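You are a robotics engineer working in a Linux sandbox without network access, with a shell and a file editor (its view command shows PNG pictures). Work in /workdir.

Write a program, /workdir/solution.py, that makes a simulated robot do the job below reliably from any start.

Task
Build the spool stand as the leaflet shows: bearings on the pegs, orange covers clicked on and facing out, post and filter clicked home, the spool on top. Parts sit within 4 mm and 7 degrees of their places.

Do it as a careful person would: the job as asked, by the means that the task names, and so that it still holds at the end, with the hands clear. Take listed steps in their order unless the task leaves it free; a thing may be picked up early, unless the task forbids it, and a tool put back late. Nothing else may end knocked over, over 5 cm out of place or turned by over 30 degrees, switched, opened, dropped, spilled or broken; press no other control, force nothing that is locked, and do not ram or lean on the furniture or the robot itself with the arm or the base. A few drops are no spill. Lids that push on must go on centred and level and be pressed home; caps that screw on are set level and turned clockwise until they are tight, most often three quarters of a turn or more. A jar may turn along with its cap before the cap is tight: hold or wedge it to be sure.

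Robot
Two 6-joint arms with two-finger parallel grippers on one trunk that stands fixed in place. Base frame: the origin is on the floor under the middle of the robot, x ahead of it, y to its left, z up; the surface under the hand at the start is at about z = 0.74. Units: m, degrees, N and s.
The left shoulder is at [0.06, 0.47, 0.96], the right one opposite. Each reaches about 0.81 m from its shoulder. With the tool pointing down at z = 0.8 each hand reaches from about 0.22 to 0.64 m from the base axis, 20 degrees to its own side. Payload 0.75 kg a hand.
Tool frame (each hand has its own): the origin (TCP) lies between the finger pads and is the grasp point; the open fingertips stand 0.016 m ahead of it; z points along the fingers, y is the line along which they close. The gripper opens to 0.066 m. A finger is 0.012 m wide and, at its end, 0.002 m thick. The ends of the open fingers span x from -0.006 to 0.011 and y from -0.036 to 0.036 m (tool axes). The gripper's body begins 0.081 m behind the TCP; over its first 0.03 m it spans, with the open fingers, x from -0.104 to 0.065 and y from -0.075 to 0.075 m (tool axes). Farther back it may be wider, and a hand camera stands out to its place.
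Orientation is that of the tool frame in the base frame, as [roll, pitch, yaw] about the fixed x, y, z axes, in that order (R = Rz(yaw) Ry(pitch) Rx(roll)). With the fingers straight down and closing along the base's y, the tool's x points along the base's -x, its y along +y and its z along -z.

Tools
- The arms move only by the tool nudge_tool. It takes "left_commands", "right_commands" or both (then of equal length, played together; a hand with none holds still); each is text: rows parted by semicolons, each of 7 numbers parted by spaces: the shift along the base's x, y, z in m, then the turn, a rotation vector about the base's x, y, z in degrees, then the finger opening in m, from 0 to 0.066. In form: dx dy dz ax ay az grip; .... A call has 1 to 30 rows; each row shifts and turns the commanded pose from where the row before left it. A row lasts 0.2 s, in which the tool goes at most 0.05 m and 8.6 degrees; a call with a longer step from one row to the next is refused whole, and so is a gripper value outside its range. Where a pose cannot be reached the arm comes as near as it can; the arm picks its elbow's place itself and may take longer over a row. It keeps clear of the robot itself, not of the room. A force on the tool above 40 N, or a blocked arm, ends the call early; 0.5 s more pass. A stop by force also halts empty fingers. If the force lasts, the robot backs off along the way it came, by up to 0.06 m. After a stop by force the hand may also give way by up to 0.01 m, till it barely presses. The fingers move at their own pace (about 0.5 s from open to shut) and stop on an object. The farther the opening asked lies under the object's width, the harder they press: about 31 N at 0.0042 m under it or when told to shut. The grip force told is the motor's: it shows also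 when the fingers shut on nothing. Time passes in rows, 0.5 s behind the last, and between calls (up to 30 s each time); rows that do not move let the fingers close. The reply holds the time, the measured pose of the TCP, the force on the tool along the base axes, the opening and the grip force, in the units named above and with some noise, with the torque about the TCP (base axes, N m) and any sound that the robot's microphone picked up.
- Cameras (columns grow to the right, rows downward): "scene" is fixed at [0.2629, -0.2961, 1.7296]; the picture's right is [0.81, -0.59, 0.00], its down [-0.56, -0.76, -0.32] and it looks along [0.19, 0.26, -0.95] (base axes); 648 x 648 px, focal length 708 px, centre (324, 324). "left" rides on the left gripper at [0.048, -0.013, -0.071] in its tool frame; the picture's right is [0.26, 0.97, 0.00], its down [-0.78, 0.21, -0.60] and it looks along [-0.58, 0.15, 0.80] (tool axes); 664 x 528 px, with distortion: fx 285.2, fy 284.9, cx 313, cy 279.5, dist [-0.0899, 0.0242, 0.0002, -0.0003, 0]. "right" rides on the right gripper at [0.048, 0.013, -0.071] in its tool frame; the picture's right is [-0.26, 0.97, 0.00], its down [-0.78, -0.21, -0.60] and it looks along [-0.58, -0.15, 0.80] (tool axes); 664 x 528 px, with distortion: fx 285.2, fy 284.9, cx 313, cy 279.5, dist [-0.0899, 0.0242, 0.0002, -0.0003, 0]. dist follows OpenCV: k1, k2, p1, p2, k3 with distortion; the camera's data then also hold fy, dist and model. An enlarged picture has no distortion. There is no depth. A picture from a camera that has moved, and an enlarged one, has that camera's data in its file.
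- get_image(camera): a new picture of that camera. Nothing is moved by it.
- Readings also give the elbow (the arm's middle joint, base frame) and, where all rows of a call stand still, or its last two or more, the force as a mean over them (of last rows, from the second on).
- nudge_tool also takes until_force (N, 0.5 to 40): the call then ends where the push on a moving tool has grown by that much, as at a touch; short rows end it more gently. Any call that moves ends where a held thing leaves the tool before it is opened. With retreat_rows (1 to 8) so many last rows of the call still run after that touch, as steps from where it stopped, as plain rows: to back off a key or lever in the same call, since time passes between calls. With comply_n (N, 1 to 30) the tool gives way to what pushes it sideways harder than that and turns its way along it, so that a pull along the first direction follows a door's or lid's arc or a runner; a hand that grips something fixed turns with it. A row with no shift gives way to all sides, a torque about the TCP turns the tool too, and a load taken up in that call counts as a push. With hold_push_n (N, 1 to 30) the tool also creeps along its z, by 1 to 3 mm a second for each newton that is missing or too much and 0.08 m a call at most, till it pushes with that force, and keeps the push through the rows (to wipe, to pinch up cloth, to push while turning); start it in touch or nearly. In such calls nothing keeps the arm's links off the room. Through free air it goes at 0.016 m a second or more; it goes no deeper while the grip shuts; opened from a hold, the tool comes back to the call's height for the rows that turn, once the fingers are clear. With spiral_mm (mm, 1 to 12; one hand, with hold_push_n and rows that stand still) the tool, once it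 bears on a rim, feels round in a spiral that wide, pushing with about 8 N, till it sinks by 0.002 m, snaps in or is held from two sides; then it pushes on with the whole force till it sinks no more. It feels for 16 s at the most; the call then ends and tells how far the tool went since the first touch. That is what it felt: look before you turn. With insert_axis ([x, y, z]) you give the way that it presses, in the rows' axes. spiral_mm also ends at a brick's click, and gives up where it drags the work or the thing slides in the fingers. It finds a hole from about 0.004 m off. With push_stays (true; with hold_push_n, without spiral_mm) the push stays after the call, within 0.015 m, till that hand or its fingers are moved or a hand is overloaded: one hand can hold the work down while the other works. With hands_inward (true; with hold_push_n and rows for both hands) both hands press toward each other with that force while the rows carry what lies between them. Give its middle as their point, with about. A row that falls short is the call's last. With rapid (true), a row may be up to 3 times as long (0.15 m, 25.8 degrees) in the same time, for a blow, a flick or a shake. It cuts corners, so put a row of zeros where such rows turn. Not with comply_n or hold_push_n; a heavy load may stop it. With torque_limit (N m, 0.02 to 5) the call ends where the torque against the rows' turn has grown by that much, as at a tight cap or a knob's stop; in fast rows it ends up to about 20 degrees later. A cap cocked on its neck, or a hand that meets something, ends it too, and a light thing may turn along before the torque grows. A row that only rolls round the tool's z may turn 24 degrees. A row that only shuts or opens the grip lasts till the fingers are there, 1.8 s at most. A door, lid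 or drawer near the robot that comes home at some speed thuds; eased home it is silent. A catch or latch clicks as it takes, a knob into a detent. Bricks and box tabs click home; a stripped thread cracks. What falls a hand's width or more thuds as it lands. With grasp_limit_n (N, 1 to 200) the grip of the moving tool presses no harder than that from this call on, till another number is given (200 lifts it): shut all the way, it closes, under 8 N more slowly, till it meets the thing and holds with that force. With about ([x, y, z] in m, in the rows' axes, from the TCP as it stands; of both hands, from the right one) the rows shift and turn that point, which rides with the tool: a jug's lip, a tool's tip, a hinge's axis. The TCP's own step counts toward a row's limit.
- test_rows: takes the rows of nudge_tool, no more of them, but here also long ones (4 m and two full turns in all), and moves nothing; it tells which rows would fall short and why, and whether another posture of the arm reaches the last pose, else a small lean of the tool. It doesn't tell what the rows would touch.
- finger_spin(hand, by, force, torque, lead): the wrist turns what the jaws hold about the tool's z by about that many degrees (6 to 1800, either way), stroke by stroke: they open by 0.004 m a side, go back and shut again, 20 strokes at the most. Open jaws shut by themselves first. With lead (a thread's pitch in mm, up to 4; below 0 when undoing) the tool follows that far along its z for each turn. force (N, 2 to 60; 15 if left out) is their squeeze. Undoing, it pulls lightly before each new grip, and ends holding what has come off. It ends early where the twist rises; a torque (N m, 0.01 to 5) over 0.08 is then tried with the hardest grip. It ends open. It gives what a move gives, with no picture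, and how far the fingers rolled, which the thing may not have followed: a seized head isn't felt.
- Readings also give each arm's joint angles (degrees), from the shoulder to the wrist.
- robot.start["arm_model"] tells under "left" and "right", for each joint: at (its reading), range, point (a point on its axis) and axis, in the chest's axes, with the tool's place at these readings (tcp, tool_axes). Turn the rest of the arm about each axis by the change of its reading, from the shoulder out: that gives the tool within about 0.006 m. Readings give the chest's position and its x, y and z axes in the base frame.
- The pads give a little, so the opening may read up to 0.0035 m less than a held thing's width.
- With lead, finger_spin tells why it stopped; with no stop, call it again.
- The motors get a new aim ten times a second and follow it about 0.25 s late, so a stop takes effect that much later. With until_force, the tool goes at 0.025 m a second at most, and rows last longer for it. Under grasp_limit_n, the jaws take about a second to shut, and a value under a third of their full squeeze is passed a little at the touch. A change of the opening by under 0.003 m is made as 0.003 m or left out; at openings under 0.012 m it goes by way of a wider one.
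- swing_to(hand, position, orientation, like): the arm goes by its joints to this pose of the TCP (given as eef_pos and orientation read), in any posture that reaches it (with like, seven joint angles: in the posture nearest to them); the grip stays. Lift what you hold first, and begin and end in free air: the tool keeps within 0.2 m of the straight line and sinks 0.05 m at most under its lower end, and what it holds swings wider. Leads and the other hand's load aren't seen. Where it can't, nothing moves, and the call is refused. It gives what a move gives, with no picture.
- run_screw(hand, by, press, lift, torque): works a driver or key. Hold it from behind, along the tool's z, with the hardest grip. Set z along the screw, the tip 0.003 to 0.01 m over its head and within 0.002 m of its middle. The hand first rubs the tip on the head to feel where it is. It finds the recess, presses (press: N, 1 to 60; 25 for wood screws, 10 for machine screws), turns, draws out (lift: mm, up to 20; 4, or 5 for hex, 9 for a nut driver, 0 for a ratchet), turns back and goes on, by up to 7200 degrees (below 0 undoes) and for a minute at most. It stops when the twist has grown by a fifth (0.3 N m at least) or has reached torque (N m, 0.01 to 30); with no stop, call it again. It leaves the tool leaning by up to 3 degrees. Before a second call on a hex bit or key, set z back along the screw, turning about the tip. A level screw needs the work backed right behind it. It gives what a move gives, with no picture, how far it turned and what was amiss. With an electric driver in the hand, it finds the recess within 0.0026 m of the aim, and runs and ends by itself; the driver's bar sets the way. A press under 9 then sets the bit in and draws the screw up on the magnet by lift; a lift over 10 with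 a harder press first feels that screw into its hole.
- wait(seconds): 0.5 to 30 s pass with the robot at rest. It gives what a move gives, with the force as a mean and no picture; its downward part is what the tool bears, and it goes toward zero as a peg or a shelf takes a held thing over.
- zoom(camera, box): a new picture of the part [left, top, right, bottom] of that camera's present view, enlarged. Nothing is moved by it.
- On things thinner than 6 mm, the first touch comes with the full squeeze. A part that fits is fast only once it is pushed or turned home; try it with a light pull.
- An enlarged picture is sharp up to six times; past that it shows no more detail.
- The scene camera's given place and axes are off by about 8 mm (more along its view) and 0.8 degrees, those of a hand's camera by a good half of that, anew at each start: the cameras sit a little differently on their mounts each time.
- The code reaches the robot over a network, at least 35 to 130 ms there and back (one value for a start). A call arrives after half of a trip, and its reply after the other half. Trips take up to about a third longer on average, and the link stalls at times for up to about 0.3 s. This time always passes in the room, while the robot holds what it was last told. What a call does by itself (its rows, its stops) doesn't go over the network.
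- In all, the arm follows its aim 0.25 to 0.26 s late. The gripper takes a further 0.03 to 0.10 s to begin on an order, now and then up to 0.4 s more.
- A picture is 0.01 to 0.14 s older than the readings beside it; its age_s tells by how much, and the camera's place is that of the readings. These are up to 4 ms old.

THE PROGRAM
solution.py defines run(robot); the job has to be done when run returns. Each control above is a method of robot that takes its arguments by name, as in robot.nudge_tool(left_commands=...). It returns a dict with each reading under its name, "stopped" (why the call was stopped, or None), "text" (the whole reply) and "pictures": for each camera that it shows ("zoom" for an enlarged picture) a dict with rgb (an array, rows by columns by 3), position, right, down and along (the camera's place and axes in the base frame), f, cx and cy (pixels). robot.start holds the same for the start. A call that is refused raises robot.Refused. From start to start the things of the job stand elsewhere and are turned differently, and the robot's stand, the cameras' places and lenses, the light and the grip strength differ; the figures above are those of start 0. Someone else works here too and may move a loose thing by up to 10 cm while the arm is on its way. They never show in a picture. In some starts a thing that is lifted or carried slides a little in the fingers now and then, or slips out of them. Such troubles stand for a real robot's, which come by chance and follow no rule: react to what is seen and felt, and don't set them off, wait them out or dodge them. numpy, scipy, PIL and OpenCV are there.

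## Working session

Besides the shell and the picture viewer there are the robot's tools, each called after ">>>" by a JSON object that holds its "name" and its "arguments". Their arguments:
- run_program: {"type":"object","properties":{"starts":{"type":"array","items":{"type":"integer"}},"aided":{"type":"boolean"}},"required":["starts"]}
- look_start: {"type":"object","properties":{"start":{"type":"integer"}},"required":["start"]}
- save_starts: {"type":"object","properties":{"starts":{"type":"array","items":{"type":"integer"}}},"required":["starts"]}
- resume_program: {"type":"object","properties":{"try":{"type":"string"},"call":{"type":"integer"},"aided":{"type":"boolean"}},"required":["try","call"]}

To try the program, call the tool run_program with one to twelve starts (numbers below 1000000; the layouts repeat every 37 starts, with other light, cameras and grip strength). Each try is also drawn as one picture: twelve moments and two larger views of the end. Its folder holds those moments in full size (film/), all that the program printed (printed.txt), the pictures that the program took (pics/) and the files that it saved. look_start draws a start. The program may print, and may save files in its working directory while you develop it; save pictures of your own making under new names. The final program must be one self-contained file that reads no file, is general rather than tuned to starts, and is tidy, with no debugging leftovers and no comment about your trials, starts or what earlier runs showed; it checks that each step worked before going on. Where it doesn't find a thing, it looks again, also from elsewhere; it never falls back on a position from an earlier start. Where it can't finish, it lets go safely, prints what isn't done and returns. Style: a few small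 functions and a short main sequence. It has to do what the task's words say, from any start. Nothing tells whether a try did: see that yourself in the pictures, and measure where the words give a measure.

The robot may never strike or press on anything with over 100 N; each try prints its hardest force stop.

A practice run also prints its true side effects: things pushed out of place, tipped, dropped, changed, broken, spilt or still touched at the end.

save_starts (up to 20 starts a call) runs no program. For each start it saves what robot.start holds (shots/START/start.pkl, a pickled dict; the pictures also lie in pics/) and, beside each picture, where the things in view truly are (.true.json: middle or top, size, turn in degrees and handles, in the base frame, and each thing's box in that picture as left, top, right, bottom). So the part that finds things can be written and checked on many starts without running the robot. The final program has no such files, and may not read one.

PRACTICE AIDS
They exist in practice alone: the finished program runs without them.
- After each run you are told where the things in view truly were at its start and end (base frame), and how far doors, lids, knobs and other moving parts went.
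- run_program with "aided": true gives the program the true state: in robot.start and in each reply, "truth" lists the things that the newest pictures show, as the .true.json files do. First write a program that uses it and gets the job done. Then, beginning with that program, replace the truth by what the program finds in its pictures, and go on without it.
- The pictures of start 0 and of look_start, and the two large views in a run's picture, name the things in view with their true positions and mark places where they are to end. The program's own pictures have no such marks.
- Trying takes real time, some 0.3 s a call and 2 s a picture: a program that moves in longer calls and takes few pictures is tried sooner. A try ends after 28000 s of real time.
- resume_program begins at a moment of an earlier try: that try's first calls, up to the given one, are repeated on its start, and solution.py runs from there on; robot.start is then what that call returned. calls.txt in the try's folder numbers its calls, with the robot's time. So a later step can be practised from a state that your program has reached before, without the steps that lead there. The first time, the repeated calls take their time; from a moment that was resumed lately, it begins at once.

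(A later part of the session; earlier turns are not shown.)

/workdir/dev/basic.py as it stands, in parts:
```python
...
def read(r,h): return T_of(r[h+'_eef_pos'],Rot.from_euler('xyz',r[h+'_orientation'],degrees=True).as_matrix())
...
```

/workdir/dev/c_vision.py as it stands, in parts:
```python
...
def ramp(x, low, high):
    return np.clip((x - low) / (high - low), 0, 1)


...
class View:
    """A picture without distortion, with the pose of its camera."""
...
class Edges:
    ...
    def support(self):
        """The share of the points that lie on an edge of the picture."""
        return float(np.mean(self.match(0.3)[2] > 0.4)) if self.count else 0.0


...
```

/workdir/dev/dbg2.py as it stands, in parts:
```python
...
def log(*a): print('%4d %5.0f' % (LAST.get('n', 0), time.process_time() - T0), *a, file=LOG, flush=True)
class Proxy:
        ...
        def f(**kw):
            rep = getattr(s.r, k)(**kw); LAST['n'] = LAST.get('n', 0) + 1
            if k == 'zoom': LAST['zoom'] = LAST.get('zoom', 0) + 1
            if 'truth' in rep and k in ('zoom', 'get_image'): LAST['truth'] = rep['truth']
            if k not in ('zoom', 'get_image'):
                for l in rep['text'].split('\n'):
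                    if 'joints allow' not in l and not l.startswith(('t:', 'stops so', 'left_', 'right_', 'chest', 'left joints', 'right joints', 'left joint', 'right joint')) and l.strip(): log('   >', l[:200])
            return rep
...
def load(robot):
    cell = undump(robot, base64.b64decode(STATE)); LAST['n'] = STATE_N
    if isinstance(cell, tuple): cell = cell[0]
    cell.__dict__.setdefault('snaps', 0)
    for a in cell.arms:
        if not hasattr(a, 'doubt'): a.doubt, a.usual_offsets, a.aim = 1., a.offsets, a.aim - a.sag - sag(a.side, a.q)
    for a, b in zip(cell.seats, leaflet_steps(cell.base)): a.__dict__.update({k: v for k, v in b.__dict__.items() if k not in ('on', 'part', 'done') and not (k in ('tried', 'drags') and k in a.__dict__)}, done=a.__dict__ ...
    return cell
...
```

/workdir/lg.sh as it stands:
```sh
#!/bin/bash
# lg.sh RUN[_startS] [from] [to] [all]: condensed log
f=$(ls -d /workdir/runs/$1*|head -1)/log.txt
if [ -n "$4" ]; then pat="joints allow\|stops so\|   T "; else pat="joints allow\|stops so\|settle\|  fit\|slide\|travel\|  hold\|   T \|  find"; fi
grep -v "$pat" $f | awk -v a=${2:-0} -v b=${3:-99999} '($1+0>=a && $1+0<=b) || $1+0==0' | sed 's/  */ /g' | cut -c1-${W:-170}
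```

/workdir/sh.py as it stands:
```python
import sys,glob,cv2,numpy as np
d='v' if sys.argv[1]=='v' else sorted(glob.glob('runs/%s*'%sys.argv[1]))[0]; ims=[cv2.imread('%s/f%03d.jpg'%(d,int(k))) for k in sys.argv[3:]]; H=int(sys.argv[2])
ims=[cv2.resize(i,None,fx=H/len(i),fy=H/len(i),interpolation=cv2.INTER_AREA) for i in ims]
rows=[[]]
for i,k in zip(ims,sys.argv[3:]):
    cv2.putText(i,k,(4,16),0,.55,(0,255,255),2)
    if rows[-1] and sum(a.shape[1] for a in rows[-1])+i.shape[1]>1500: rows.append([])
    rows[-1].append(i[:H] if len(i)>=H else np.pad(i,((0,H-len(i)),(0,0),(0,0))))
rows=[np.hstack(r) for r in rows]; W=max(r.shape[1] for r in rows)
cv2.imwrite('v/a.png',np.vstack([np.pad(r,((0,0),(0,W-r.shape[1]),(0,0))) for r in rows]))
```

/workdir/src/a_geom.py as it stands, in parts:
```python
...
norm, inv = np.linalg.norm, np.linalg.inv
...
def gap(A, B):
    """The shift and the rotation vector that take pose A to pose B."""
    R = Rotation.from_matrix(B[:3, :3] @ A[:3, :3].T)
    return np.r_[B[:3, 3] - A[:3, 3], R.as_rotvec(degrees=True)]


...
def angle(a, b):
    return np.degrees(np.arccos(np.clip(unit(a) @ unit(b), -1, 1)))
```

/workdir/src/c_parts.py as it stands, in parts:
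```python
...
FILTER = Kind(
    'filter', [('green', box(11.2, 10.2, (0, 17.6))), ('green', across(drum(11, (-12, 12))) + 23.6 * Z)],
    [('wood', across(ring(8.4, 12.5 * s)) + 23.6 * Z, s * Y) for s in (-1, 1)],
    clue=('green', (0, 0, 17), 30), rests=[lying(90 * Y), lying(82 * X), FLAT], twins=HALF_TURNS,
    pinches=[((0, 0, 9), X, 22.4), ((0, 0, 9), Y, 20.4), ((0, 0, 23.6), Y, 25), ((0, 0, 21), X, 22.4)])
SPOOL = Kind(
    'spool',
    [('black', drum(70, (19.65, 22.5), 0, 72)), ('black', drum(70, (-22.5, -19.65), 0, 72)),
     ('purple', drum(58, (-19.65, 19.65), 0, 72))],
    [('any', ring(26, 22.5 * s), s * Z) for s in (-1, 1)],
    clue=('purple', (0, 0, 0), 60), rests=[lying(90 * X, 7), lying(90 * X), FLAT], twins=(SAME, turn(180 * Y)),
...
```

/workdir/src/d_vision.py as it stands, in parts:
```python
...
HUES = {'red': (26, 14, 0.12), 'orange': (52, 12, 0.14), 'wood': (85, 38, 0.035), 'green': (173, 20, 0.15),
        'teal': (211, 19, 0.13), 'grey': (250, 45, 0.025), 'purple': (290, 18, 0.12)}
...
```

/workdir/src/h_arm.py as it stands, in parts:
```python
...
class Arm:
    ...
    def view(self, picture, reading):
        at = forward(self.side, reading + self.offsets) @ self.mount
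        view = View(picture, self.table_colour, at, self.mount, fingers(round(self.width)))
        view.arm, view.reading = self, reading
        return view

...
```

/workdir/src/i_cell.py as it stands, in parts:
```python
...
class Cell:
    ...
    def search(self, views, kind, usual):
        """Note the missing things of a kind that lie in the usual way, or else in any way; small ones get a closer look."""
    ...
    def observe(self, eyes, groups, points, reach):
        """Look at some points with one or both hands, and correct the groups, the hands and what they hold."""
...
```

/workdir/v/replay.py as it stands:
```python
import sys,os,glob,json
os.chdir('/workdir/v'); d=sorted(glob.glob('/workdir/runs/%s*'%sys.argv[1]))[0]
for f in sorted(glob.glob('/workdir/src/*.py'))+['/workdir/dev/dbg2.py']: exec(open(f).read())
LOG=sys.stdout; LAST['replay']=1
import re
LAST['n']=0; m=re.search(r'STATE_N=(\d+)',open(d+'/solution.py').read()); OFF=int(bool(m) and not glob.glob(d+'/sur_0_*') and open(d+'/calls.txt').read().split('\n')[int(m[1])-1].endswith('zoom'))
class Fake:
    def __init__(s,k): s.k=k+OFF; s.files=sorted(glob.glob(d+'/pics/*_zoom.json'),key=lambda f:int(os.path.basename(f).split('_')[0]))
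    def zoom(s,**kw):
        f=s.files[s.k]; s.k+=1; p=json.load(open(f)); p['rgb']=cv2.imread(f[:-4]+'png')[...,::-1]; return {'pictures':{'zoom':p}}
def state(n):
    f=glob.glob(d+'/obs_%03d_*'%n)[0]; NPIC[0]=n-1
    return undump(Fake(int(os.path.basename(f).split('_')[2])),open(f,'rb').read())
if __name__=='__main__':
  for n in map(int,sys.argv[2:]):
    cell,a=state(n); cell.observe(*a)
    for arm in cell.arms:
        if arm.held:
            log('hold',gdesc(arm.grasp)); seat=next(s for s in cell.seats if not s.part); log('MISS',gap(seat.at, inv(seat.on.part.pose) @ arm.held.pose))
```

View /workdir/v/a.png

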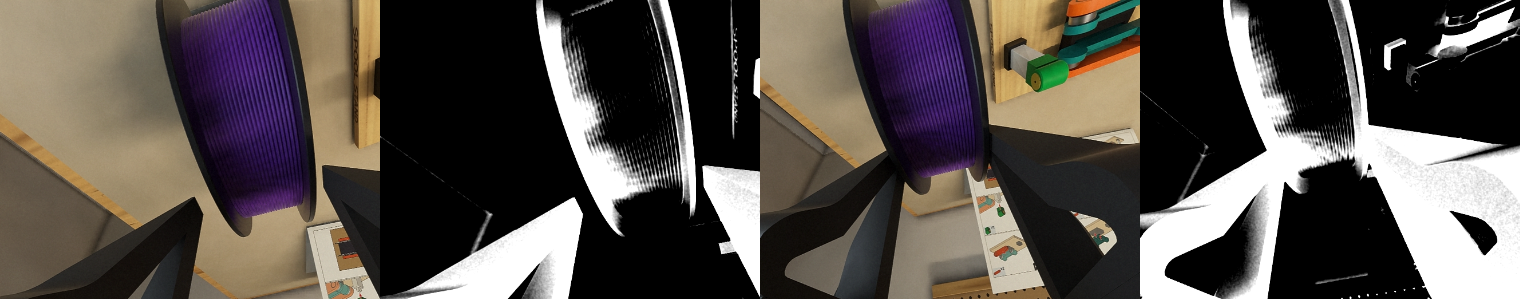

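```bash
cd /workdir && python3 sh.py 046_start23 520 243 244 245 246; grep -h "fit.* spo 0" runs/046_start{9,11,13,38,45,47,53,23}/log.txt | grep -v "bas" | sed 's/.*spo \(0...\).*/\1/' | tr '\n' ' '; grep -i spool runs/046_start23/*.txt | head -5 | cut -c1-300; ls runs/046_start23 | grep -v "^f[0-9]\|^obs\|^state" | head -30
```

```text
0.90 0.98 0.94 0.87 0.89 0.90 0.86 0.80 0.90 0.89 0.90 0.86 0.83 0.80 0.75 0.72 0.97 0.97 0.96 0.90 0.69 0.79 0.78 0.75 0.89 0.89 0.88 0.83 0.51 0.38 0.41 0.52 0.56 0.53 0.43 0.56 0.60 runs/046_start23/log.txt:  24    28   find spool 1 0.51[ 523. -373.  817.] 0.10[ 545. -409.  817.]
runs/046_start23/log.txt:1086   390 route spool 1.7 1 at [-0.9 62.6 -0. ] z [-0.3 -1.  -0. ] y [-0.  0.  1.] w 45 tw 0 => None
runs/046_start23/log.txt:1100   391 route spool 1.5 1 at [-0.9 62.1 -0.7] z [-0.2 -1.   0. ] y [0. 0. 1.] w 45 tw 0 => None
runs/046_start23/log.txt:1133   400 route spool inf
runs/046_start23/log.txt:1137   401 TROUBLE the spool has to be taken in another way < fetch < g
calls.txt
film
film.png
log.txt
moves.txt
pics
printed.txt
solution.py
sur_0_24.pkl
sur_397_1133.pkl
sur_407_1183.pkl
sur_430_1248.pkl
sur_448_1294.pkl
sur_466_1340.pkl
sur_484_1386.pkl
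sur_502_1432.pkl
sur_520_1478.pkl
sur_538_1524.pkl
sur_58_186.pkl
```

View /workdir/v/a.png

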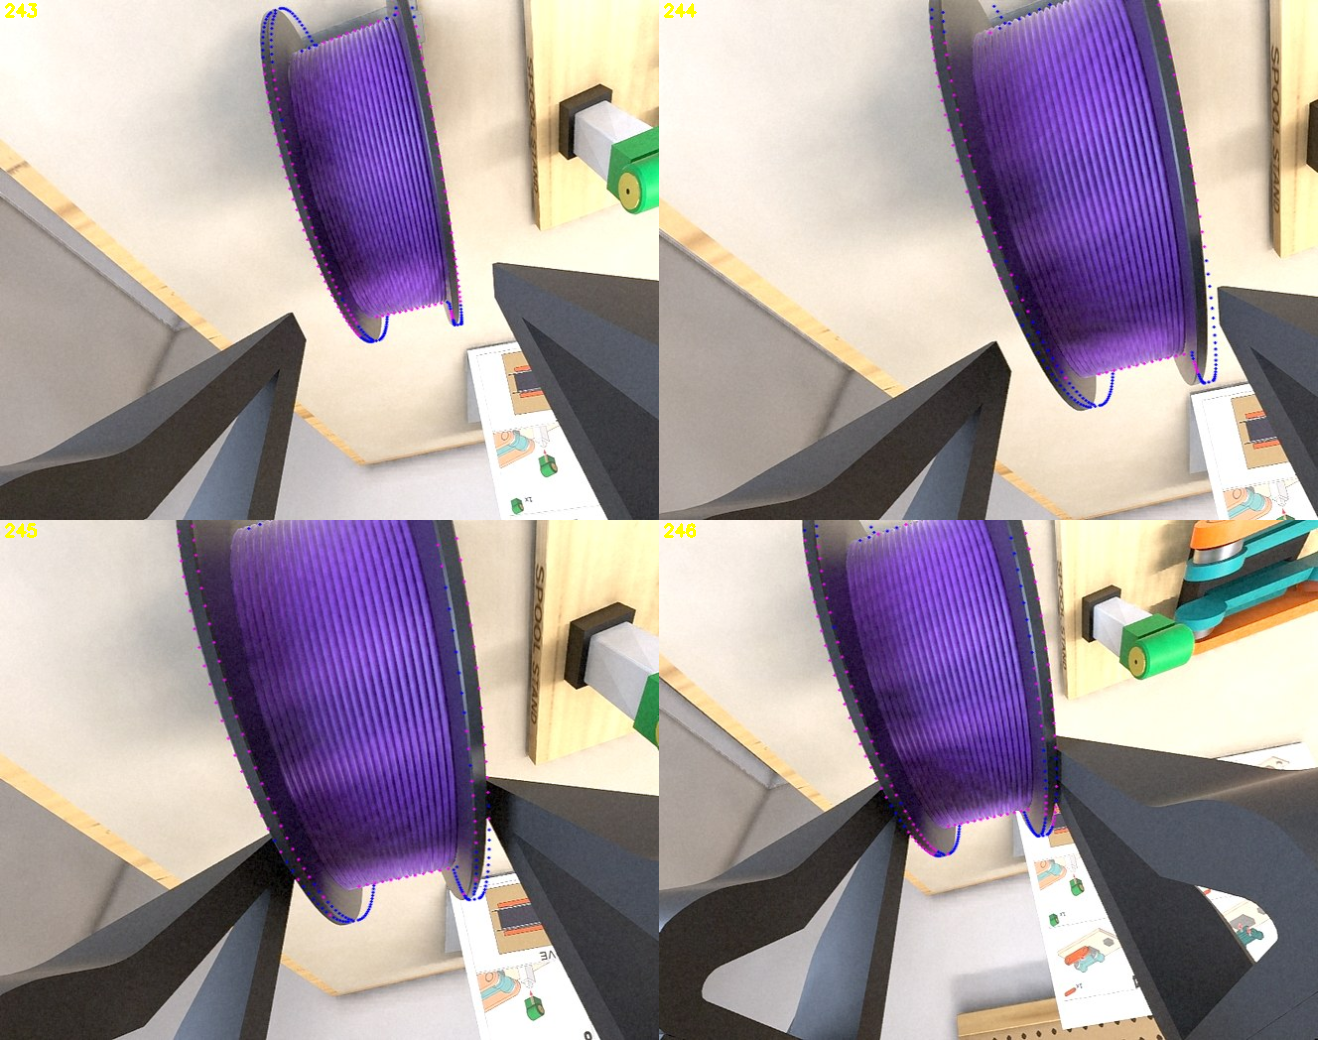

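```bash
cd /workdir && cp -r src old/src_i0 && cat > v/t42.py <<'E'
import sys,glob,re
runs=[d[14:] for d in sorted(glob.glob('/workdir/runs/046_*'))]
sys.argv=['x','046_start23']
exec(open('/workdir/v/replay.py').read().split("if __name__")[0])
_like=View.likeness
P=[0.7,0.4]
def like(s,c):
    if c=='dark': return np.float32(ramp(s.soft.max(2),*P))
    return _like(s,c)
View.likeness=like
SPOOL.colour[SPOOL.colour=='black']='dark'
LOG=open('/dev/null','w')
for r in ['046_start23','046_start9','046_start38','046_start47','046_start53']:
    d='/workdir/runs/'+r
    for l in open(d+'/log.txt'):
        m=re.search(r'fit f(\d+) .*spo 0',l)
        if not m: continue
        res=[]
        for p in ([0.7,0.4],[0.9,0.6],[1.0,0.7]):
            P[:]=p
            cell,a=state(int(m[1])); e=cell.observe(*a); b=next(b for b in cell.things if b.shape is SPOOL)
            rel=inv(a[0][0].pose)@b.pose
            if not res: r0=rel
            res.append('%.2f %s'%(support(e,b),gap(r0,rel) if len(res) else ''))
        print(r,m[1],len(a[0]),a[3],*res)
E
python3 v/t42.py
```

```text
046_start23 243 1 18 0.51  0.87 [ 0.  -3.   0.7  2.8  0.6  0.4] 0.87 [ 0.  -3.   0.7  2.8  0.6  0.4]
046_start23 244 1 5 0.38  0.76 [-0.3 -4.9  0.4  3.9 -0.   2.7] 0.80 [-0.5 -5.3  0.6  4.3  0.   2.6]
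046_start23 245 1 2 0.41  0.86 [ 0.  -3.4  0.3  2.9  0.1  1.9] 0.73 [-2.4 -5.3  3.   3.   0.1  0.9]
046_start23 246 1 2 0.52  0.82 [-0.  -1.8  0.2  1.7 -0.2  0.4] 0.86 [-0.1 -2.   0.2  1.9 -0.4  0.3]
046_start23 247 1 20 0.34  0.45 [-0.2 -1.6  0.1  1.2  1.1  0.9] 0.87 [ 1.6 -3.9 -2.2  4.2  3.3  3.8]
046_start23 248 1 2 0.56  0.71 [-0.  -0.7  0.1  0.7  0.7  0.2] 0.90 [-0.1 -1.3  0.1  1.3 -0.4  0.3]
046_start23 249 1 18 0.53  0.81 [ 0.  -2.7  0.7  2.5  0.3  0.5] 0.91 [-0.  -2.7  0.7  2.5  0.2  0.5]
046_start23 250 1 5 0.43  0.73 [-0.3 -3.3  0.5  2.9  0.1  1.3] 0.82 [-0.3 -3.4  0.5  2.9  0.1  1.3]
046_start23 251 1 2 0.56  0.67 [-0.1 -0.6  0.2  0.6  0.   0.1] 0.81 [-0.2 -1.   0.1  0.9 -0.1  0. ]
046_start23 252 1 2 0.60  0.84 [-0.1 -0.3  0.1  0.2 -0.8  0. ] 0.92 [-0.1 -0.3  0.1  0.3 -0.8  0. ]
046_start23 253 1 20 0.37  0.43 [ 0.1 -0.8  0.1  0.6  1.3  0.8] 0.77 [ 1.4 -1.8 -1.8  2.3  2.9  3. ]
046_start9 210 1 18 0.90  0.92 [-0.   0.  -0.  -0.  -0.1  0. ] 0.91 [-0.   0.  -0.  -0.  -0.1  0. ]
046_start9 211 1 5 0.98  0.98 [-0.  0. -0. -0.  0. -0.] 0.98 [-0.  0. -0. -0.  0. -0.]
046_start9 212 1 2 0.94  0.95 [ 0. -0. -0.  0. -0.  0.] 0.95 [-0. -0. -0.  0. -0.  0.]
046_start9 213 1 2 0.87  0.88 [-0.  0. -0. -0.  0.  0.] 0.88 [-0.  0. -0. -0.  0.  0.]
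046_start9 214 1 20 0.85  0.86 [ 0.  0. -0.  0. -0. -0.] 0.86 [ 0.  0. -0.  0.  0. -0.]
046_start9 216 2 4 0.79  0.80 [ 0.  -0.   0.   0.  -0.4  0. ] 0.81 [ 0.  -0.   0.   0.  -0.4  0. ]
046_start9 217 2 3 0.78  0.82 [ 0.  0. -0. -0. -0.  0.] 0.82 [ 0.  0. -0. -0.  0.  0.]
046_start9 218 2 3 0.80  0.81 [ 0.   0.  -0.  -0.   0.1  0. ] 0.81 [ 0.   0.  -0.  -0.   0.1  0. ]
046_start9 219 2 3 0.81  0.82 [ 0.  0. -0. -0.  0. -0.] 0.82 [ 0.  0. -0. -0.  0. -0.]
046_start9 220 2 3 0.79  0.82 [-0.   0.  -0.  -0.   0.1 -0. ] 0.82 [-0.   0.  -0.  -0.   0.1 -0. ]
046_start9 221 2 3 0.77  0.80 [-0.   0.  -0.  -0.   0.1  0. ] 0.80 [-0.   0.  -0.  -0.   0.1  0. ]
046_start9 222 2 3 0.77  0.80 [-0.   0.  -0.  -0.  -0.3  0. ] 0.80 [-0.  -0.  -0.  -0.  -0.4  0. ]
046_start9 223 2 4 0.82  0.86 [-0.  0.  0. -0.  0.  0.] 0.88 [-0.   0.   0.  -0.   0.1  0. ]
046_start38 223 1 18 0.83  0.87 [-0.  0. -0.  0. -1.  0.] 0.87 [-0.  0. -0.  0. -1.  0.]
046_start38 224 1 5 0.80  0.89 [ 0. -0. -0.  0. -0. -0.] 0.88 [ 0. -0. -0.  0. -0. -0.]
046_start38 225 1 2 0.75  0.88 [ 0.   0.1 -0.  -0.1  0.   0. ] 0.89 [ 0.   0.1 -0.  -0.1  0.   0. ]
046_start38 226 1 2 0.72  0.83 [-0.  -0.   0.   0.  -0.2  0. ] 0.88 [-0.  -0.   0.   0.  -0.2  0. ]
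046_start38 227 1 20 0.78  0.85 [-0.  -0.1  0.   0.1  1.2  0. ] 0.90 [-0.1 -0.1  0.1  0.1  1.8  0. ]
046_start38 229 2 4 0.78  0.83 [-0.  -0.  -0.  -0.  -0.1  0. ] 0.84 [-0.  -0.  -0.  -0.  -0.1  0. ]
046_start38 230 2 3 0.76  0.82 [-0.   0.  -0.  -0.   0.2  0. ] 0.84 [-0.   0.  -0.  -0.   0.2  0. ]
046_start38 231 2 3 0.76  0.82 [-0.   0.  -0.  -0.   0.3  0. ] 0.83 [-0.   0.  -0.  -0.   0.3  0. ]
046_start38 232 2 3 0.79  0.84 [-0.  0.  0. -0.  0.  0.] 0.85 [-0.  0.  0. -0.  0.  0.]
046_start38 233 2 3 0.76  0.83 [-0.   0.   0.  -0.   0.2  0. ] 0.84 [-0.   0.  -0.  -0.   0.2  0. ]
046_start38 234 2 3 0.75  0.81 [-0.   0.   0.  -0.   0.2  0. ] 0.81 [-0.   0.  -0.  -0.   0.2  0. ]
046_start38 235 2 3 0.75  0.81 [-0.   0.  -0.  -0.   0.1  0. ] 0.82 [-0.   0.  -0.  -0.   0.1  0. ]
046_start38 236 2 4 0.83  0.85 [ 0.  0. -0.  0. -0. -0.] 0.86 [ 0.  0. -0.  0. -0. -0.]
046_start47 224 1 18 0.69  0.91 [-0.   0.1 -0.1 -0.1 -0.1 -0.1] 0.97 [ 0.   0.1 -0.1 -0.1 -0.1 -0.1]
046_start47 225 1 5 0.79  0.97 [ 0.  -0.  -0.  -0.  -0.1 -0. ] 0.97 [ 0.  -0.  -0.1 -0.  -0.1 -0. ]
046_start47 226 1 2 0.78  0.94 [ 0. -0. -0. -0. -0.  0.] 0.97 [ 0. -0. -0. -0. -0. -0.]
046_start47 227 1 2 0.75  0.90 [ 0.   0.  -0.  -0.   0.2 -0. ] 0.93 [ 0.   0.  -0.  -0.   0.3 -0. ]
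046_start47 228 1 20 0.89  0.93 [-0.1 -0.1  0.   0.1 -0.5  0.1] 0.93 [-0.1 -0.1  0.   0.1 -0.7  0.1]
046_start47 230 2 4 0.75  0.78 [-0.  -0.   0.   0.  -0.3  0. ] 0.79 [-0.  -0.   0.1  0.  -0.3  0. ]
046_start47 231 2 3 0.67  0.79 [-0.   0.  -0.  -0.   0.6  0. ] 0.80 [-0.   0.  -0.  -0.   0.6  0. ]
046_start47 232 2 3 0.76  0.77 [ 0.  -0.   0.   0.   0.8 -0. ] 0.82 [ 0.   0.   0.  -0.   1.5  0. ]
046_start47 233 2 3 0.64  0.79 [-0.2 -0.8  0.3  0.7 -0.5 -0.3] 0.82 [-0.2 -0.8  0.3  0.8 -0.8 -0.3]
046_start47 234 2 3 0.86  0.81 [-0.  -0.   0.   0.  -1.6  0. ] 0.84 [-0.  -0.   0.   0.  -1.6  0. ]
046_start47 235 2 4 0.61  0.81 [ 0.  -1.5  0.1  1.1 -0.9 -1.2] 0.86 [ 0.  -1.5  0.1  1.1 -0.8 -1.2]
046_start53 235 1 18 0.89  0.97 [ 0. -0. -0.  0. -0. -0.] 0.97 [ 0. -0. -0.  0. -0. -0.]
046_start53 236 1 5 0.89  0.96 [ 0. -0.  0.  0. -0.  0.] 0.95 [ 0. -0. -0.  0. -0.  0.]
046_start53 237 1 2 0.88  0.95 [ 0. -0. -0.  0.  0. -0.] 0.95 [ 0. -0. -0.  0. -0. -0.]
046_start53 238 1 2 0.83  0.86 [ 0.  -0.  -0.   0.   0.1 -0. ] 0.86 [ 0. -0. -0.  0.  0. -0.]
046_start53 239 1 20 0.72  0.80 [-0.1 -0.  -0.1  0.   0.1  0.1] 0.87 [-0.1 -0.  -0.1  0.   0.1  0.1]
046_start53 241 2 4 0.77  0.82 [-0.   0.   0.  -0.  -0.5  0. ] 0.81 [ 0.   0.  -0.  -0.   0.3  0. ]
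046_start53 242 2 3 0.77  0.82 [-0.  0. -0. -0.  0. -0.] 0.82 [-0.   0.  -0.  -0.  -0.1 -0. ]
046_start53 243 2 3 0.78  0.81 [-0.  -0.   0.  -0.  -0.8  0. ] 0.82 [-0.   0.  -0.  -0.  -0.7  0. ]
046_start53 244 2 3 0.79  0.82 [ 0.   0.  -0.  -0.  -0.1 -0. ] 0.82 [ 0.   0.  -0.  -0.  -0.1 -0. ]
046_start53 245 2 3 0.77  0.79 [ 0.   0.   0.  -0.  -0.1 -0. ] 0.79 [ 0.   0.  -0.  -0.  -0.2 -0. ]
046_start53 246 2 3 0.79  0.81 [-0.   0.  -0.  -0.   0.1 -0. ] 0.80 [-0.   0.  -0.  -0.   0.2 -0. ]
046_start53 247 2 4 0.82  0.87 [-0.   0.  -0.  -0.  -0.1  0. ] 0.86 [-0.   0.  -0.   0.  -0.4  0. ]
```

```bash
cd /workdir && python3 - <<'E'
import re,glob,numpy as np
for d in sorted(glob.glob('runs/04[56]_*')):
    try: t=open(d+'/log.txt').read()
    except: continue
    s=d[5:].ljust(13)
    for k in ('fin','bas','fra','cov','bea','pos','fil','spo'):
        v=[float(x) for x in re.findall(r' %s (\d\.\d\d)'%k,t)]
        if v: s+=' %s %.2f/%.2f'%(k,np.percentile(v,10),np.median(v))
    print(s)
E
```

```text
045_start20   fin 0.60/0.77 bas 0.89/0.95 fra 0.67/0.87 cov 0.79/0.93 bea 0.42/0.62 pos 0.80/0.89 fil 0.34/0.81 spo 0.78/0.82
045_start21   fin 0.70/0.86 bas 0.88/0.95 fra 0.68/0.87 cov 0.56/0.91 bea 0.35/0.61 pos 0.78/0.85 fil 0.46/0.69 spo 0.87/0.89
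045_start22   fin 0.58/0.78 bas 0.90/0.94 fra 0.59/0.83 cov 0.77/0.94 bea 0.15/0.46 pos 0.74/0.84 fil 0.73/0.83 spo 0.69/0.71
045_start23   fin 0.71/0.82 bas 0.93/0.97 fra 0.71/0.86 cov 0.21/0.41 bea 0.60/0.93 pos 0.26/0.26 fil 0.43/0.43
045_start24   fin 0.73/0.86 bas 0.91/0.95 fra 0.67/0.88 cov 0.56/0.93 bea 0.24/0.62 pos 0.65/0.87 fil 0.59/0.78 spo 0.75/0.83
045_start25   fin 0.71/0.89 bas 0.89/0.95 fra 0.44/0.84 cov 0.81/0.93 bea 0.37/0.60 pos 0.72/0.84 fil 0.35/0.76 spo 0.58/0.63
045_start26   fin 0.61/0.82 bas 0.92/0.96 fra 0.67/0.85 cov 0.77/0.93 bea 0.33/0.57 pos 0.56/0.84 fil 0.45/0.75 spo 0.81/0.84
045_start3    fin 0.36/0.74 bas 0.87/0.93 fra 0.61/0.84 cov 0.61/0.91 bea 0.36/0.58 pos 0.49/0.86 fil 0.42/0.78 spo 0.87/0.88
046_start11   fin 0.47/0.78 bas 0.90/0.94 fra 0.58/0.83 cov 0.64/0.92 bea 0.21/0.53 pos 0.82/0.88 fil 0.62/0.71 spo 0.82/0.84
046_start13   fin 0.74/0.88 bas 0.91/0.95 fra 0.57/0.82 cov 0.85/0.92 bea 0.33/0.60 pos 0.65/0.83 fil 0.51/0.78 spo 0.81/0.85
046_start14   fin 0.98/0.98 fra 0.18/0.27 cov 0.23/0.56 bea 0.42/0.52 pos 0.50/0.50 fil 0.51/0.51
046_start23   fin 0.55/0.83 bas 0.86/0.94 fra 0.68/0.81 cov 0.89/0.94 bea 0.43/0.65 pos 0.71/0.90 fil 0.58/0.72 spo 0.37/0.51
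046_start38   fin 0.72/0.86 bas 0.92/0.96 fra 0.43/0.75 cov 0.76/0.94 bea 0.31/0.54 pos 0.56/0.83 fil 0.73/0.83 spo 0.75/0.76
046_start39   fin 0.65/0.82 bas 0.91/0.95 fra 0.65/0.82 cov 0.88/0.96 bea 0.26/0.75 pos 0.85/0.85 fil 0.64/0.64
046_start41   fin 0.95/0.97 fra 0.50/0.69 cov 0.24/0.49 bea 0.26/0.28 fil 0.36/0.36
046_start44   fin 0.94/0.96 fra 0.31/0.53 cov 0.17/0.34 bea 0.29/0.59 pos 0.62/0.62 fil 0.22/0.22
046_start45   fin 0.64/0.85 bas 0.89/0.95 fra 0.63/0.82 cov 0.88/0.94 bea 0.33/0.62 pos 0.63/0.72 fil 0.29/0.72 spo 0.81/0.83
046_start47   fin 0.74/0.87 bas 0.92/0.95 fra 0.65/0.77 cov 0.87/0.94 bea 0.32/0.59 pos 0.63/0.67 fil 0.66/0.77 spo 0.64/0.75
046_start53   fin 0.41/0.78 bas 0.92/0.96 fra 0.58/0.82 cov 0.86/0.93 bea 0.21/0.52 pos 0.63/0.72 fil 0.47/0.72 spo 0.77/0.79
046_start9    fin 0.57/0.76 bas 0.90/0.95 fra 0.64/0.80 cov 0.71/0.93 bea 0.19/0.50 pos 0.70/0.90 fil 0.36/0.74 spo 0.77/0.81
```

```bash
cd /workdir && cat runs/*/log.txt | grep -a "   > " | sed 's/^ *[0-9]* *[0-9]* *//; s/[0-9.]\+/N/g; s/left\|right/S/g' | cut -c1-210 | sort | uniq -c | sort -rn | head -30; W=200 ./lg.sh 046_start53 935 1045 | grep -v "grip" ; grep -a "find filter" runs/046_start53/log.txt | cut -c1-200 | sed 's/  */ /g'
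```

```text
    163 > stops so far: N, the hardest at N N
    159 > heard: snap
     10 > stopped in row N (S hand): the force on the tool passed its limit at N N (the readings are from after the stop); the commanded pose is now the measured one
      5 > S hand out of reach, approached as far as the arm can: row N (row N: joint N at its end (N is at the shoulder); short by N m and N degrees)
      4 > stopped in row N (S hand): the held thing S the tool; the commanded pose is now the measured one
      2 > heard: thud
      2 > S hand out of reach, approached as far as the arm can: row N (row N: the arm is stretched; short by N m and N degrees)
      1 > heard: thud, thud
      1 > S hand out of reach, approached as far as the arm can: row N (row N: the arm would meet the robot's body; short by N m and N degrees)
 945 322 SET DOWN right
 986 329 recognise filter [317. 12. 751.] -> 0.49 [317. 12. 751.] up [-1. -0. -0.] x [-0. 0.]
 988 336 recognise filter [317. 12. 751.] -> 0.48 [317. 12. 751.] up [-1. -0. -0.] x [-0. 0.]
 988 336 SURVEY base[ 485. -295. 758.] choc[ 546. -524. 750.] spoo[ 546. -524. 817.] leaf[ 780. -309. 872.] rack[571. -84. 746.] hold[ 450. -424. 750.]
 988 336 TROUBLE a filter is not in sight < pick_one < fetch
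1036 343 recognise filter [317. 12. 751.] -> 0.47 [317. 12. 751.] up [-1. -0. -0.] x [-0. 0.]
1038 349 recognise filter [317. 12. 751.] -> 0.46 [317. 12. 751.] up [-1. -0. -0.] x [-0. -0.]
1038 349 SURVEY base[ 484. -294. 758.] choc[ 546. -524. 750.] spoo[ 546. -524. 817.] leaf[ 780. -309. 872.] rack[571. -84. 746.] hold[ 450. -424. 750.]
1038 349 TROUBLE a filter is not in sight < pick_one < fetch
 33 57 find filter 1 0.65[ 345. -248. 751.]
 984 328 find filter 1 0.71[317. 12. 751.]
 986 334 find filter 3 0.71[317. 12. 751.]
1034 341 find filter 1 0.72[317. 12. 751.]
1036 347 find filter 3 0.72[317. 12. 751.]
1084 354 find filter 1 0.71[317. 12. 751.]
1086 360 find filter 3 0.71[317. 12. 751.]
1134 367 find filter 1 0.70[317. 12. 751.]
1136 373 find filter 3 0.70[317. 12. 751.]
1184 380 find filter 1 0.71[317. 12. 751.]
1186 387 find filter 3 0.71[317. 12. 751.]
1234 394 find filter 1 0.71[317. 12. 751.]
1236 399 find filter 3 0.71[317. 12. 751.]
1284 407 find filter 1 0.71[317. 12. 751.]
1286 413 find filter 3 0.71[317. 12. 751.]
```

```bash
cd /workdir && grep -a -A1 "recognise filter" runs/046_start53/log.txt | grep -a "fit" | cut -c1-60 | tr '\n' ';'; grep -ah "recognise" runs/04[3-6]_*/log.txt | sed 's/.*recognise \([a-z]*\).*-> \(0...\).*/\1 \2/' | sort | awk '{a[$1]=a[$1]" "$2}END{for(k in a)print k,a[k]}'; python3 sh.py 046_start53 420 203 204 216
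```

```text
  36    58   fit f007 close fil 0.79; 986   329   fit f203 close fil 0.41; 988   336   fit f204 close fil 0.46;1036   343   fit f205 close fil 0.47;1038   349   fit f206 close fil 0.43;1086   355   fit f207 close fil 0.46;1088   361   fit f208 close fil 0.48;1136   368   fit f209 close fil 0.51;1138   374   fit f210 close fil 0.47;1186   382   fit f211 close fil 0.48;1188   388   fit f212 close fil 0.47;1236   395   fit f213 close fil 0.49;1238   401   fit f214 close fil 0.47;1286   408   fit f215 close fil 0.50;1288   414   fit f216 close fil 0.47;frame  0.77 0.77 0.79 0.79 0.80 0.81 0.81 0.82 0.83 0.83 0.85 0.85 0.85 0.86 0.86 0.86 0.86 0.86 0.86 0.87 0.87 0.87 0.87 0.87 0.88 0.88 0.88 0.88 0.88 0.88 0.89 0.89 0.89 0.89 0.90 0.90 0.90 0.90 0.90 0.90 0.90 0.90 0.90 0.91 0.91 0.91 0.91 0.91 0.92 0.92 0.92 0.92 0.92 0.93 0.93 0.93 0.93 0.94 0.94 0.94 0.94 0.95 0.96 0.96 0.96 0.97
bearing  0.59 0.71 0.75 0.76 0.77 0.78 0.78 0.80 0.80 0.81 0.81 0.81 0.81 0.81 0.83 0.83 0.83 0.83 0.83 0.84 0.84 0.84 0.84 0.85 0.85 0.85 0.85 0.85 0.85 0.85 0.86 0.87 0.87 0.87 0.87 0.87 0.87 0.87 0.87 0.88 0.88 0.88 0.88 0.88 0.88 0.89 0.89 0.89 0.89 0.89 0.89 0.89 0.89 0.89 0.89 0.89 0.89 0.89 0.89 0.89 0.89 0.89 0.89 0.89 0.89 0.89 0.89 0.89 0.89 0.89 0.89 0.89 0.89 0.89 0.89 0.90 0.90 0.90 0.90 0.90 0.90 0.90 0.90 0.90 0.90 0.90 0.90 0.90 0.90 0.90 0.90 0.90 0.91 0.91 0.91 0.91 0.91 0.91 0.91 0.91 0.91 0.91 0.91 0.91 0.91 0.91 0.92 0.92 0.92 0.92 0.92 0.92 0.92 0.92 0.92 0.92 0.93 0.93 0.93 0.96
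filter  0.45 0.46 0.46 0.47 0.47 0.48 0.48 0.48 0.48 0.48 0.48 0.49 0.49 0.50 0.50 0.55 0.58 0.65 0.66 0.66 0.67 0.68 0.69 0.70 0.71 0.71 0.72 0.73 0.73 0.75 0.79 0.80 0.80 0.80 0.81 0.81 0.82 0.82 0.82 0.82 0.83 0.85 0.86 0.87 0.90 0.90 0.91
post  0.57 0.69 0.73 0.74 0.75 0.75 0.75 0.76 0.77 0.78 0.78 0.78 0.79 0.79 0.81 0.82 0.83 0.84 0.85 0.86 0.86 0.86 0.86 0.86 0.88 0.89 0.89 0.91 0.92 0.93
cover  0.00 0.00 0.27 0.36 0.43 0.44 0.46 0.73 0.82 0.83 0.90 0.90 0.92 0.92 0.92 0.93 0.94 0.95 0.95 0.96 0.96 0.96 0.96 0.96 0.96 0.96 0.96 0.96 0.96 0.96 0.97 0.97 0.97 0.97 0.97 0.97 0.97 0.97 0.97 0.97 0.97 0.97 0.97 0.97 0.97 0.97 0.97 0.97 0.97 0.97 0.97 0.97 0.97 0.97 0.97 0.97 0.97 0.97 0.97 0.97 0.97 0.97 0.97 0.97 0.97 0.97 0.97 0.97 0.97 0.97 0.97 0.97 0.97 0.97 0.97 0.97 0.97 0.97 0.97 0.97
```

View /workdir/v/a.png

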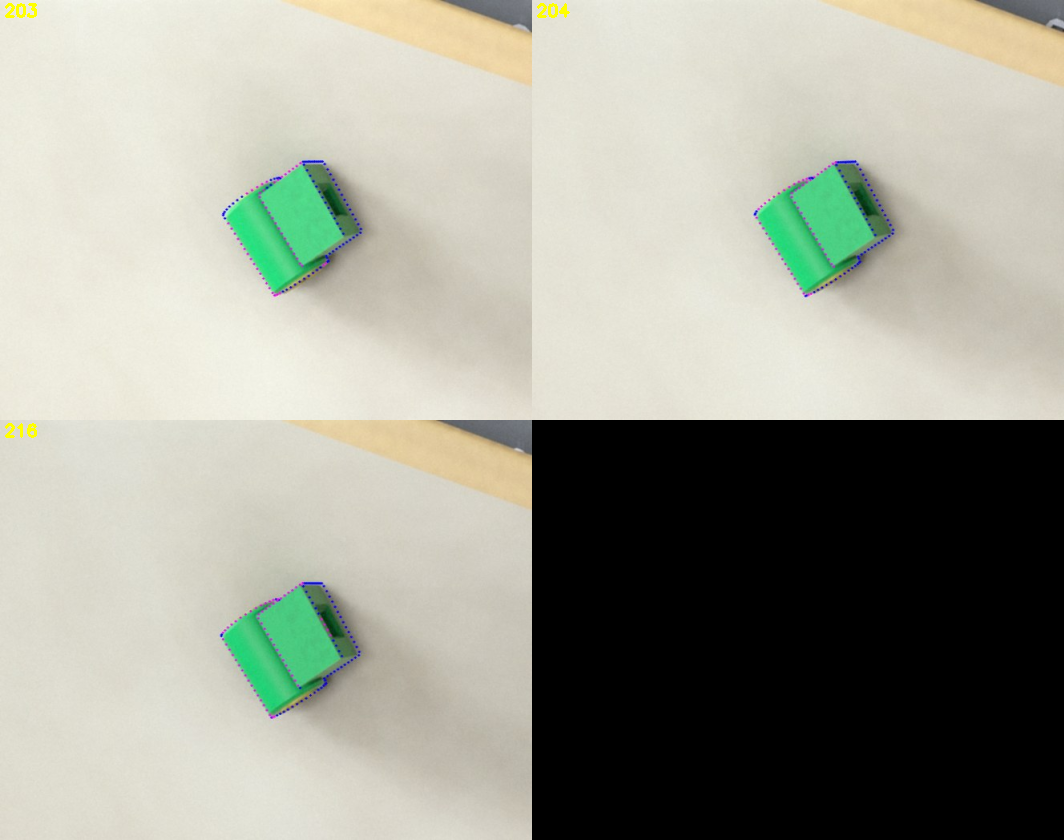

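```bash
cd /workdir && cat > v/t43.py <<'E'
import sys,glob,re
sys.argv=['x','046_start53']
exec(open('/workdir/v/replay.py').read().split("if __name__")[0])
LOG=open('/dev/null','w')
cell,_=state(197); F=Fake(0).files
z=[i for i,l in enumerate(open(d+'/calls.txt').read().split('\n')) if l.endswith('zoom')]
k=z.index(985); p=json.load(open(F[k])); p['rgb']=cv2.imread(F[k][:-4]+'png')[...,::-1]
for arm in cell.arms:
  v=arm.view(p,arm.reading); s=len(p['rgb'])/420
  for u in [(300,210),(260,230),(316,172),(350,226),(325,248),(250,205)]:
    rgb=v.soft[int(u[1]*s),int(u[0]*s)]; r,g,b=rgb/(rgb.sum()+.15); c=(r-g)/2**.5+1j*(r+g-2*b)/6**.5
    print(arm.name,u,rgb.round(2).tolist(),'%.0f %.3f'%(np.angle(c,deg=True)%360,abs(c)))
for r in ['046_start23','046_start9','046_start38','046_start47','046_start53','046_start11','046_start45','046_start13']:
    d='/workdir/runs/'+r; rows=[]
    for l in open(d+'/log.txt'):
        m=re.search(r'fit f(\d+) .*fil 0',l)
        if not m or 'spo' in l or 'close' in l: continue
        res=[]
        for p in ((173,20,.15),(168,24,.09)):
            HUES['green']=p
            cell,a=state(int(m[1])); e=cell.observe(*a); b=next(b for b in cell.things if b.shape is FILTER)
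            rel=inv(a[0][0].pose)@b.pose
            if not res: r0=rel
            res.append(support(e,b))
        rows.append('%.2f>%.2f(%.1f)'%(*res,norm(gap(r0,rel)*[1,1,1,.4,.4,.4])))
    print(r,*rows[:12])
E
python3 v/t43.py
```

```text
left (300, 210) [0.3100000023841858, 1.2899999618530273, 0.6800000071525574] 172 0.288
left (260, 230) [0.3199999928474426, 1.309999942779541, 0.6800000071525574] 171 0.287
left (316, 172) [0.3700000047683716, 0.6000000238418579, 0.3499999940395355] 144 0.133
left (350, 226) [0.3100000023841858, 0.550000011920929, 0.28999999165534973] 147 0.157
left (325, 248) [0.3400000035762787, 1.2699999809265137, 0.6700000166893005] 170 0.272
left (250, 205) [0.3199999928474426, 1.25, 0.6600000262260437] 171 0.279
right (300, 210) [0.3100000023841858, 1.2899999618530273, 0.7400000095367432] 176 0.279
right (260, 230) [0.3199999928474426, 1.309999942779541, 0.7400000095367432] 175 0.278
right (316, 172) [0.3700000047683716, 0.6000000238418579, 0.3700000047683716] 150 0.122
right (350, 226) [0.3100000023841858, 0.550000011920929, 0.3199999928474426] 152 0.146
right (325, 248) [0.3400000035762787, 1.2699999809265137, 0.7300000190734863] 174 0.264
right (250, 205) [0.3199999928474426, 1.25, 0.7099999785423279] 175 0.270
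046_start23 0.91>0.92(0.0) 0.81>0.90(0.1) 0.77>0.88(0.5) 0.75>0.78(0.0) 0.86>0.94(1.0) 0.83>0.88(0.4) 0.76>0.78(0.3) 0.74>0.67(0.4) 0.87>0.73(0.2) 0.82>0.75(0.3) 0.72>0.69(0.2) 0.69>0.68(0.2)
046_start9 0.74>0.63(0.9) 0.75>0.63(0.4) 0.78>0.56(0.7) 0.85>0.74(0.3) 0.80>0.72(0.2) 0.79>0.83(0.2) 0.82>0.83(0.1) 0.78>0.83(0.2) 0.79>0.82(0.2) 0.81>0.82(0.3) 0.80>0.83(0.4) 0.78>0.79(0.3)
046_start38 0.76>0.77(0.2) 0.50>0.41(1.2) 0.88>0.68(2.0) 0.86>0.74(0.6) 0.72>0.43(2.8) 0.72>0.68(0.6) 0.93>0.92(0.1) 0.92>0.92(0.2) 0.75>0.68(0.5) 0.89>0.56(0.9) 0.86>0.82(0.3) 0.88>0.77(0.3)
046_start47 0.93>0.92(0.1) 0.96>0.96(0.0) 0.95>0.96(0.1) 0.91>0.91(0.0) 0.94>0.94(0.2) 0.88>0.95(0.3) 0.79>0.71(0.1) 0.81>0.58(0.7) 0.85>0.71(0.1) 0.85>0.72(0.1) 0.76>0.70(0.3) 0.72>0.74(0.1)
046_start53 0.92>0.92(0.0) 0.90>0.91(0.0) 0.90>0.89(0.0) 0.89>0.88(0.7) 0.88>0.90(0.0) 0.92>0.91(0.3) 0.86>0.89(0.1) 0.93>0.91(0.6) 0.89>0.89(0.0) 0.89>0.88(0.0) 0.93>0.87(0.1) 0.82>0.80(0.3)
046_start11 0.95>0.93(0.0) 0.95>0.95(0.1) 0.93>0.90(0.6) 0.92>0.83(1.3) 0.89>0.89(0.0) 0.94>0.92(0.2) 0.95>0.93(1.0) 0.76>0.71(1.7) 0.87>0.85(0.0) 0.87>0.87(0.1) 0.74>0.58(0.3) 0.81>0.70(0.1)
046_start45 0.87>0.87(0.1) 0.79>0.79(0.4) 0.55>0.58(0.3) 0.74>0.48(0.9) 0.89>0.87(0.2) 0.84>0.84(0.1) 0.75>0.55(0.4) 0.86>0.69(0.4) 0.85>0.69(0.1) 0.89>0.79(0.1) 0.73>0.64(0.2) 0.83>0.84(0.1)
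046_start13 0.90>0.91(0.0) 0.93>0.94(0.1) 0.85>0.86(0.7) 0.77>0.73(0.5) 0.92>0.91(0.1) 0.86>0.90(0.3) 0.75>0.75(0.2) 0.93>0.85(1.3) 0.93>0.78(0.1) 0.92>0.75(0.3) 0.89>0.71(0.3) 0.78>0.83(0.6)
```

```bash
cd /workdir && python3 - <<'E'
import re,glob,numpy as np
rows=[]
for d in sorted(glob.glob('runs/04[0-6]_*')+glob.glob('runs/03[5-9]_*')):
    try: L=open(d+'/log.txt').read().split('\n')
    except: continue
    far=[]
    for l in L:
        if '  find ' in l: far=[(float(s),np.array(p.split(),float)) for s,p in re.findall(r'(\d\.\d\d)\[([^\]]*)\]',l)]
        m=re.search(r'recognise ([a-z ]+) \[([^\]]*)\] -> (\d\.\d\d) \[([^\]]*)\]',l)
        if m:
            p=np.array(m[2].split(),float); s=min(far,key=lambda f:np.linalg.norm(f[1]-p))[0]
            if float(m[3])<.66 or s+float(m[3])<1.05: rows.append((m[1][:7],float(m[3]),s,d[5:],p.tolist()))
for r in sorted(rows):
    if r[3]!='046_start53': print(*r)
E
```

```text
bearing 0.59 0.38 046_start14 [494.0, 201.0, 756.0]
cover 0.0 0.14 043_start3 [238.0, -437.0, 745.0]
cover 0.0 0.32 043_start3 [331.0, -33.0, 754.0]
cover 0.27 0.17 043_start3 [228.0, -511.0, 745.0]
cover 0.36 0.3 043_start3 [223.0, -606.0, 754.0]
cover 0.43 0.2 043_start3 [230.0, -628.0, 745.0]
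cover 0.44 0.24 043_start3 [227.0, -630.0, 744.0]
cover 0.46 0.2 043_start3 [228.0, -629.0, 744.0]
cover 0.82 0.21 043_start3 [329.0, -29.0, 745.0]
cover 0.83 0.17 043_start3 [350.0, -64.0, 745.0]
filter 0.45 0.51 045_start22 [310.0, -415.0, 751.0]
filter 0.55 0.51 045_start22 [310.0, -415.0, 751.0]
filter 0.57 0.49 041_start12 [306.0, -512.0, 751.0]
filter 0.58 0.5 042_start12 [307.0, -510.0, 751.0]
filter 0.58 0.5 043_start12 [307.0, -511.0, 751.0]
filter 0.58 0.51 041_start12 [307.0, -511.0, 751.0]
filter 0.59 0.49 041_start12 [307.0, -511.0, 751.0]
filter 0.59 0.49 041_start12 [307.0, -511.0, 751.0]
filter 0.59 0.51 041_start12 [307.0, -511.0, 751.0]
filter 0.6 0.49 041_start12 [306.0, -512.0, 751.0]
filter 0.65 0.58 046_start39 [401.0, -514.0, 751.0]
post in 0.57 0.55 045_start23 [361.0, -210.0, 777.0]
```

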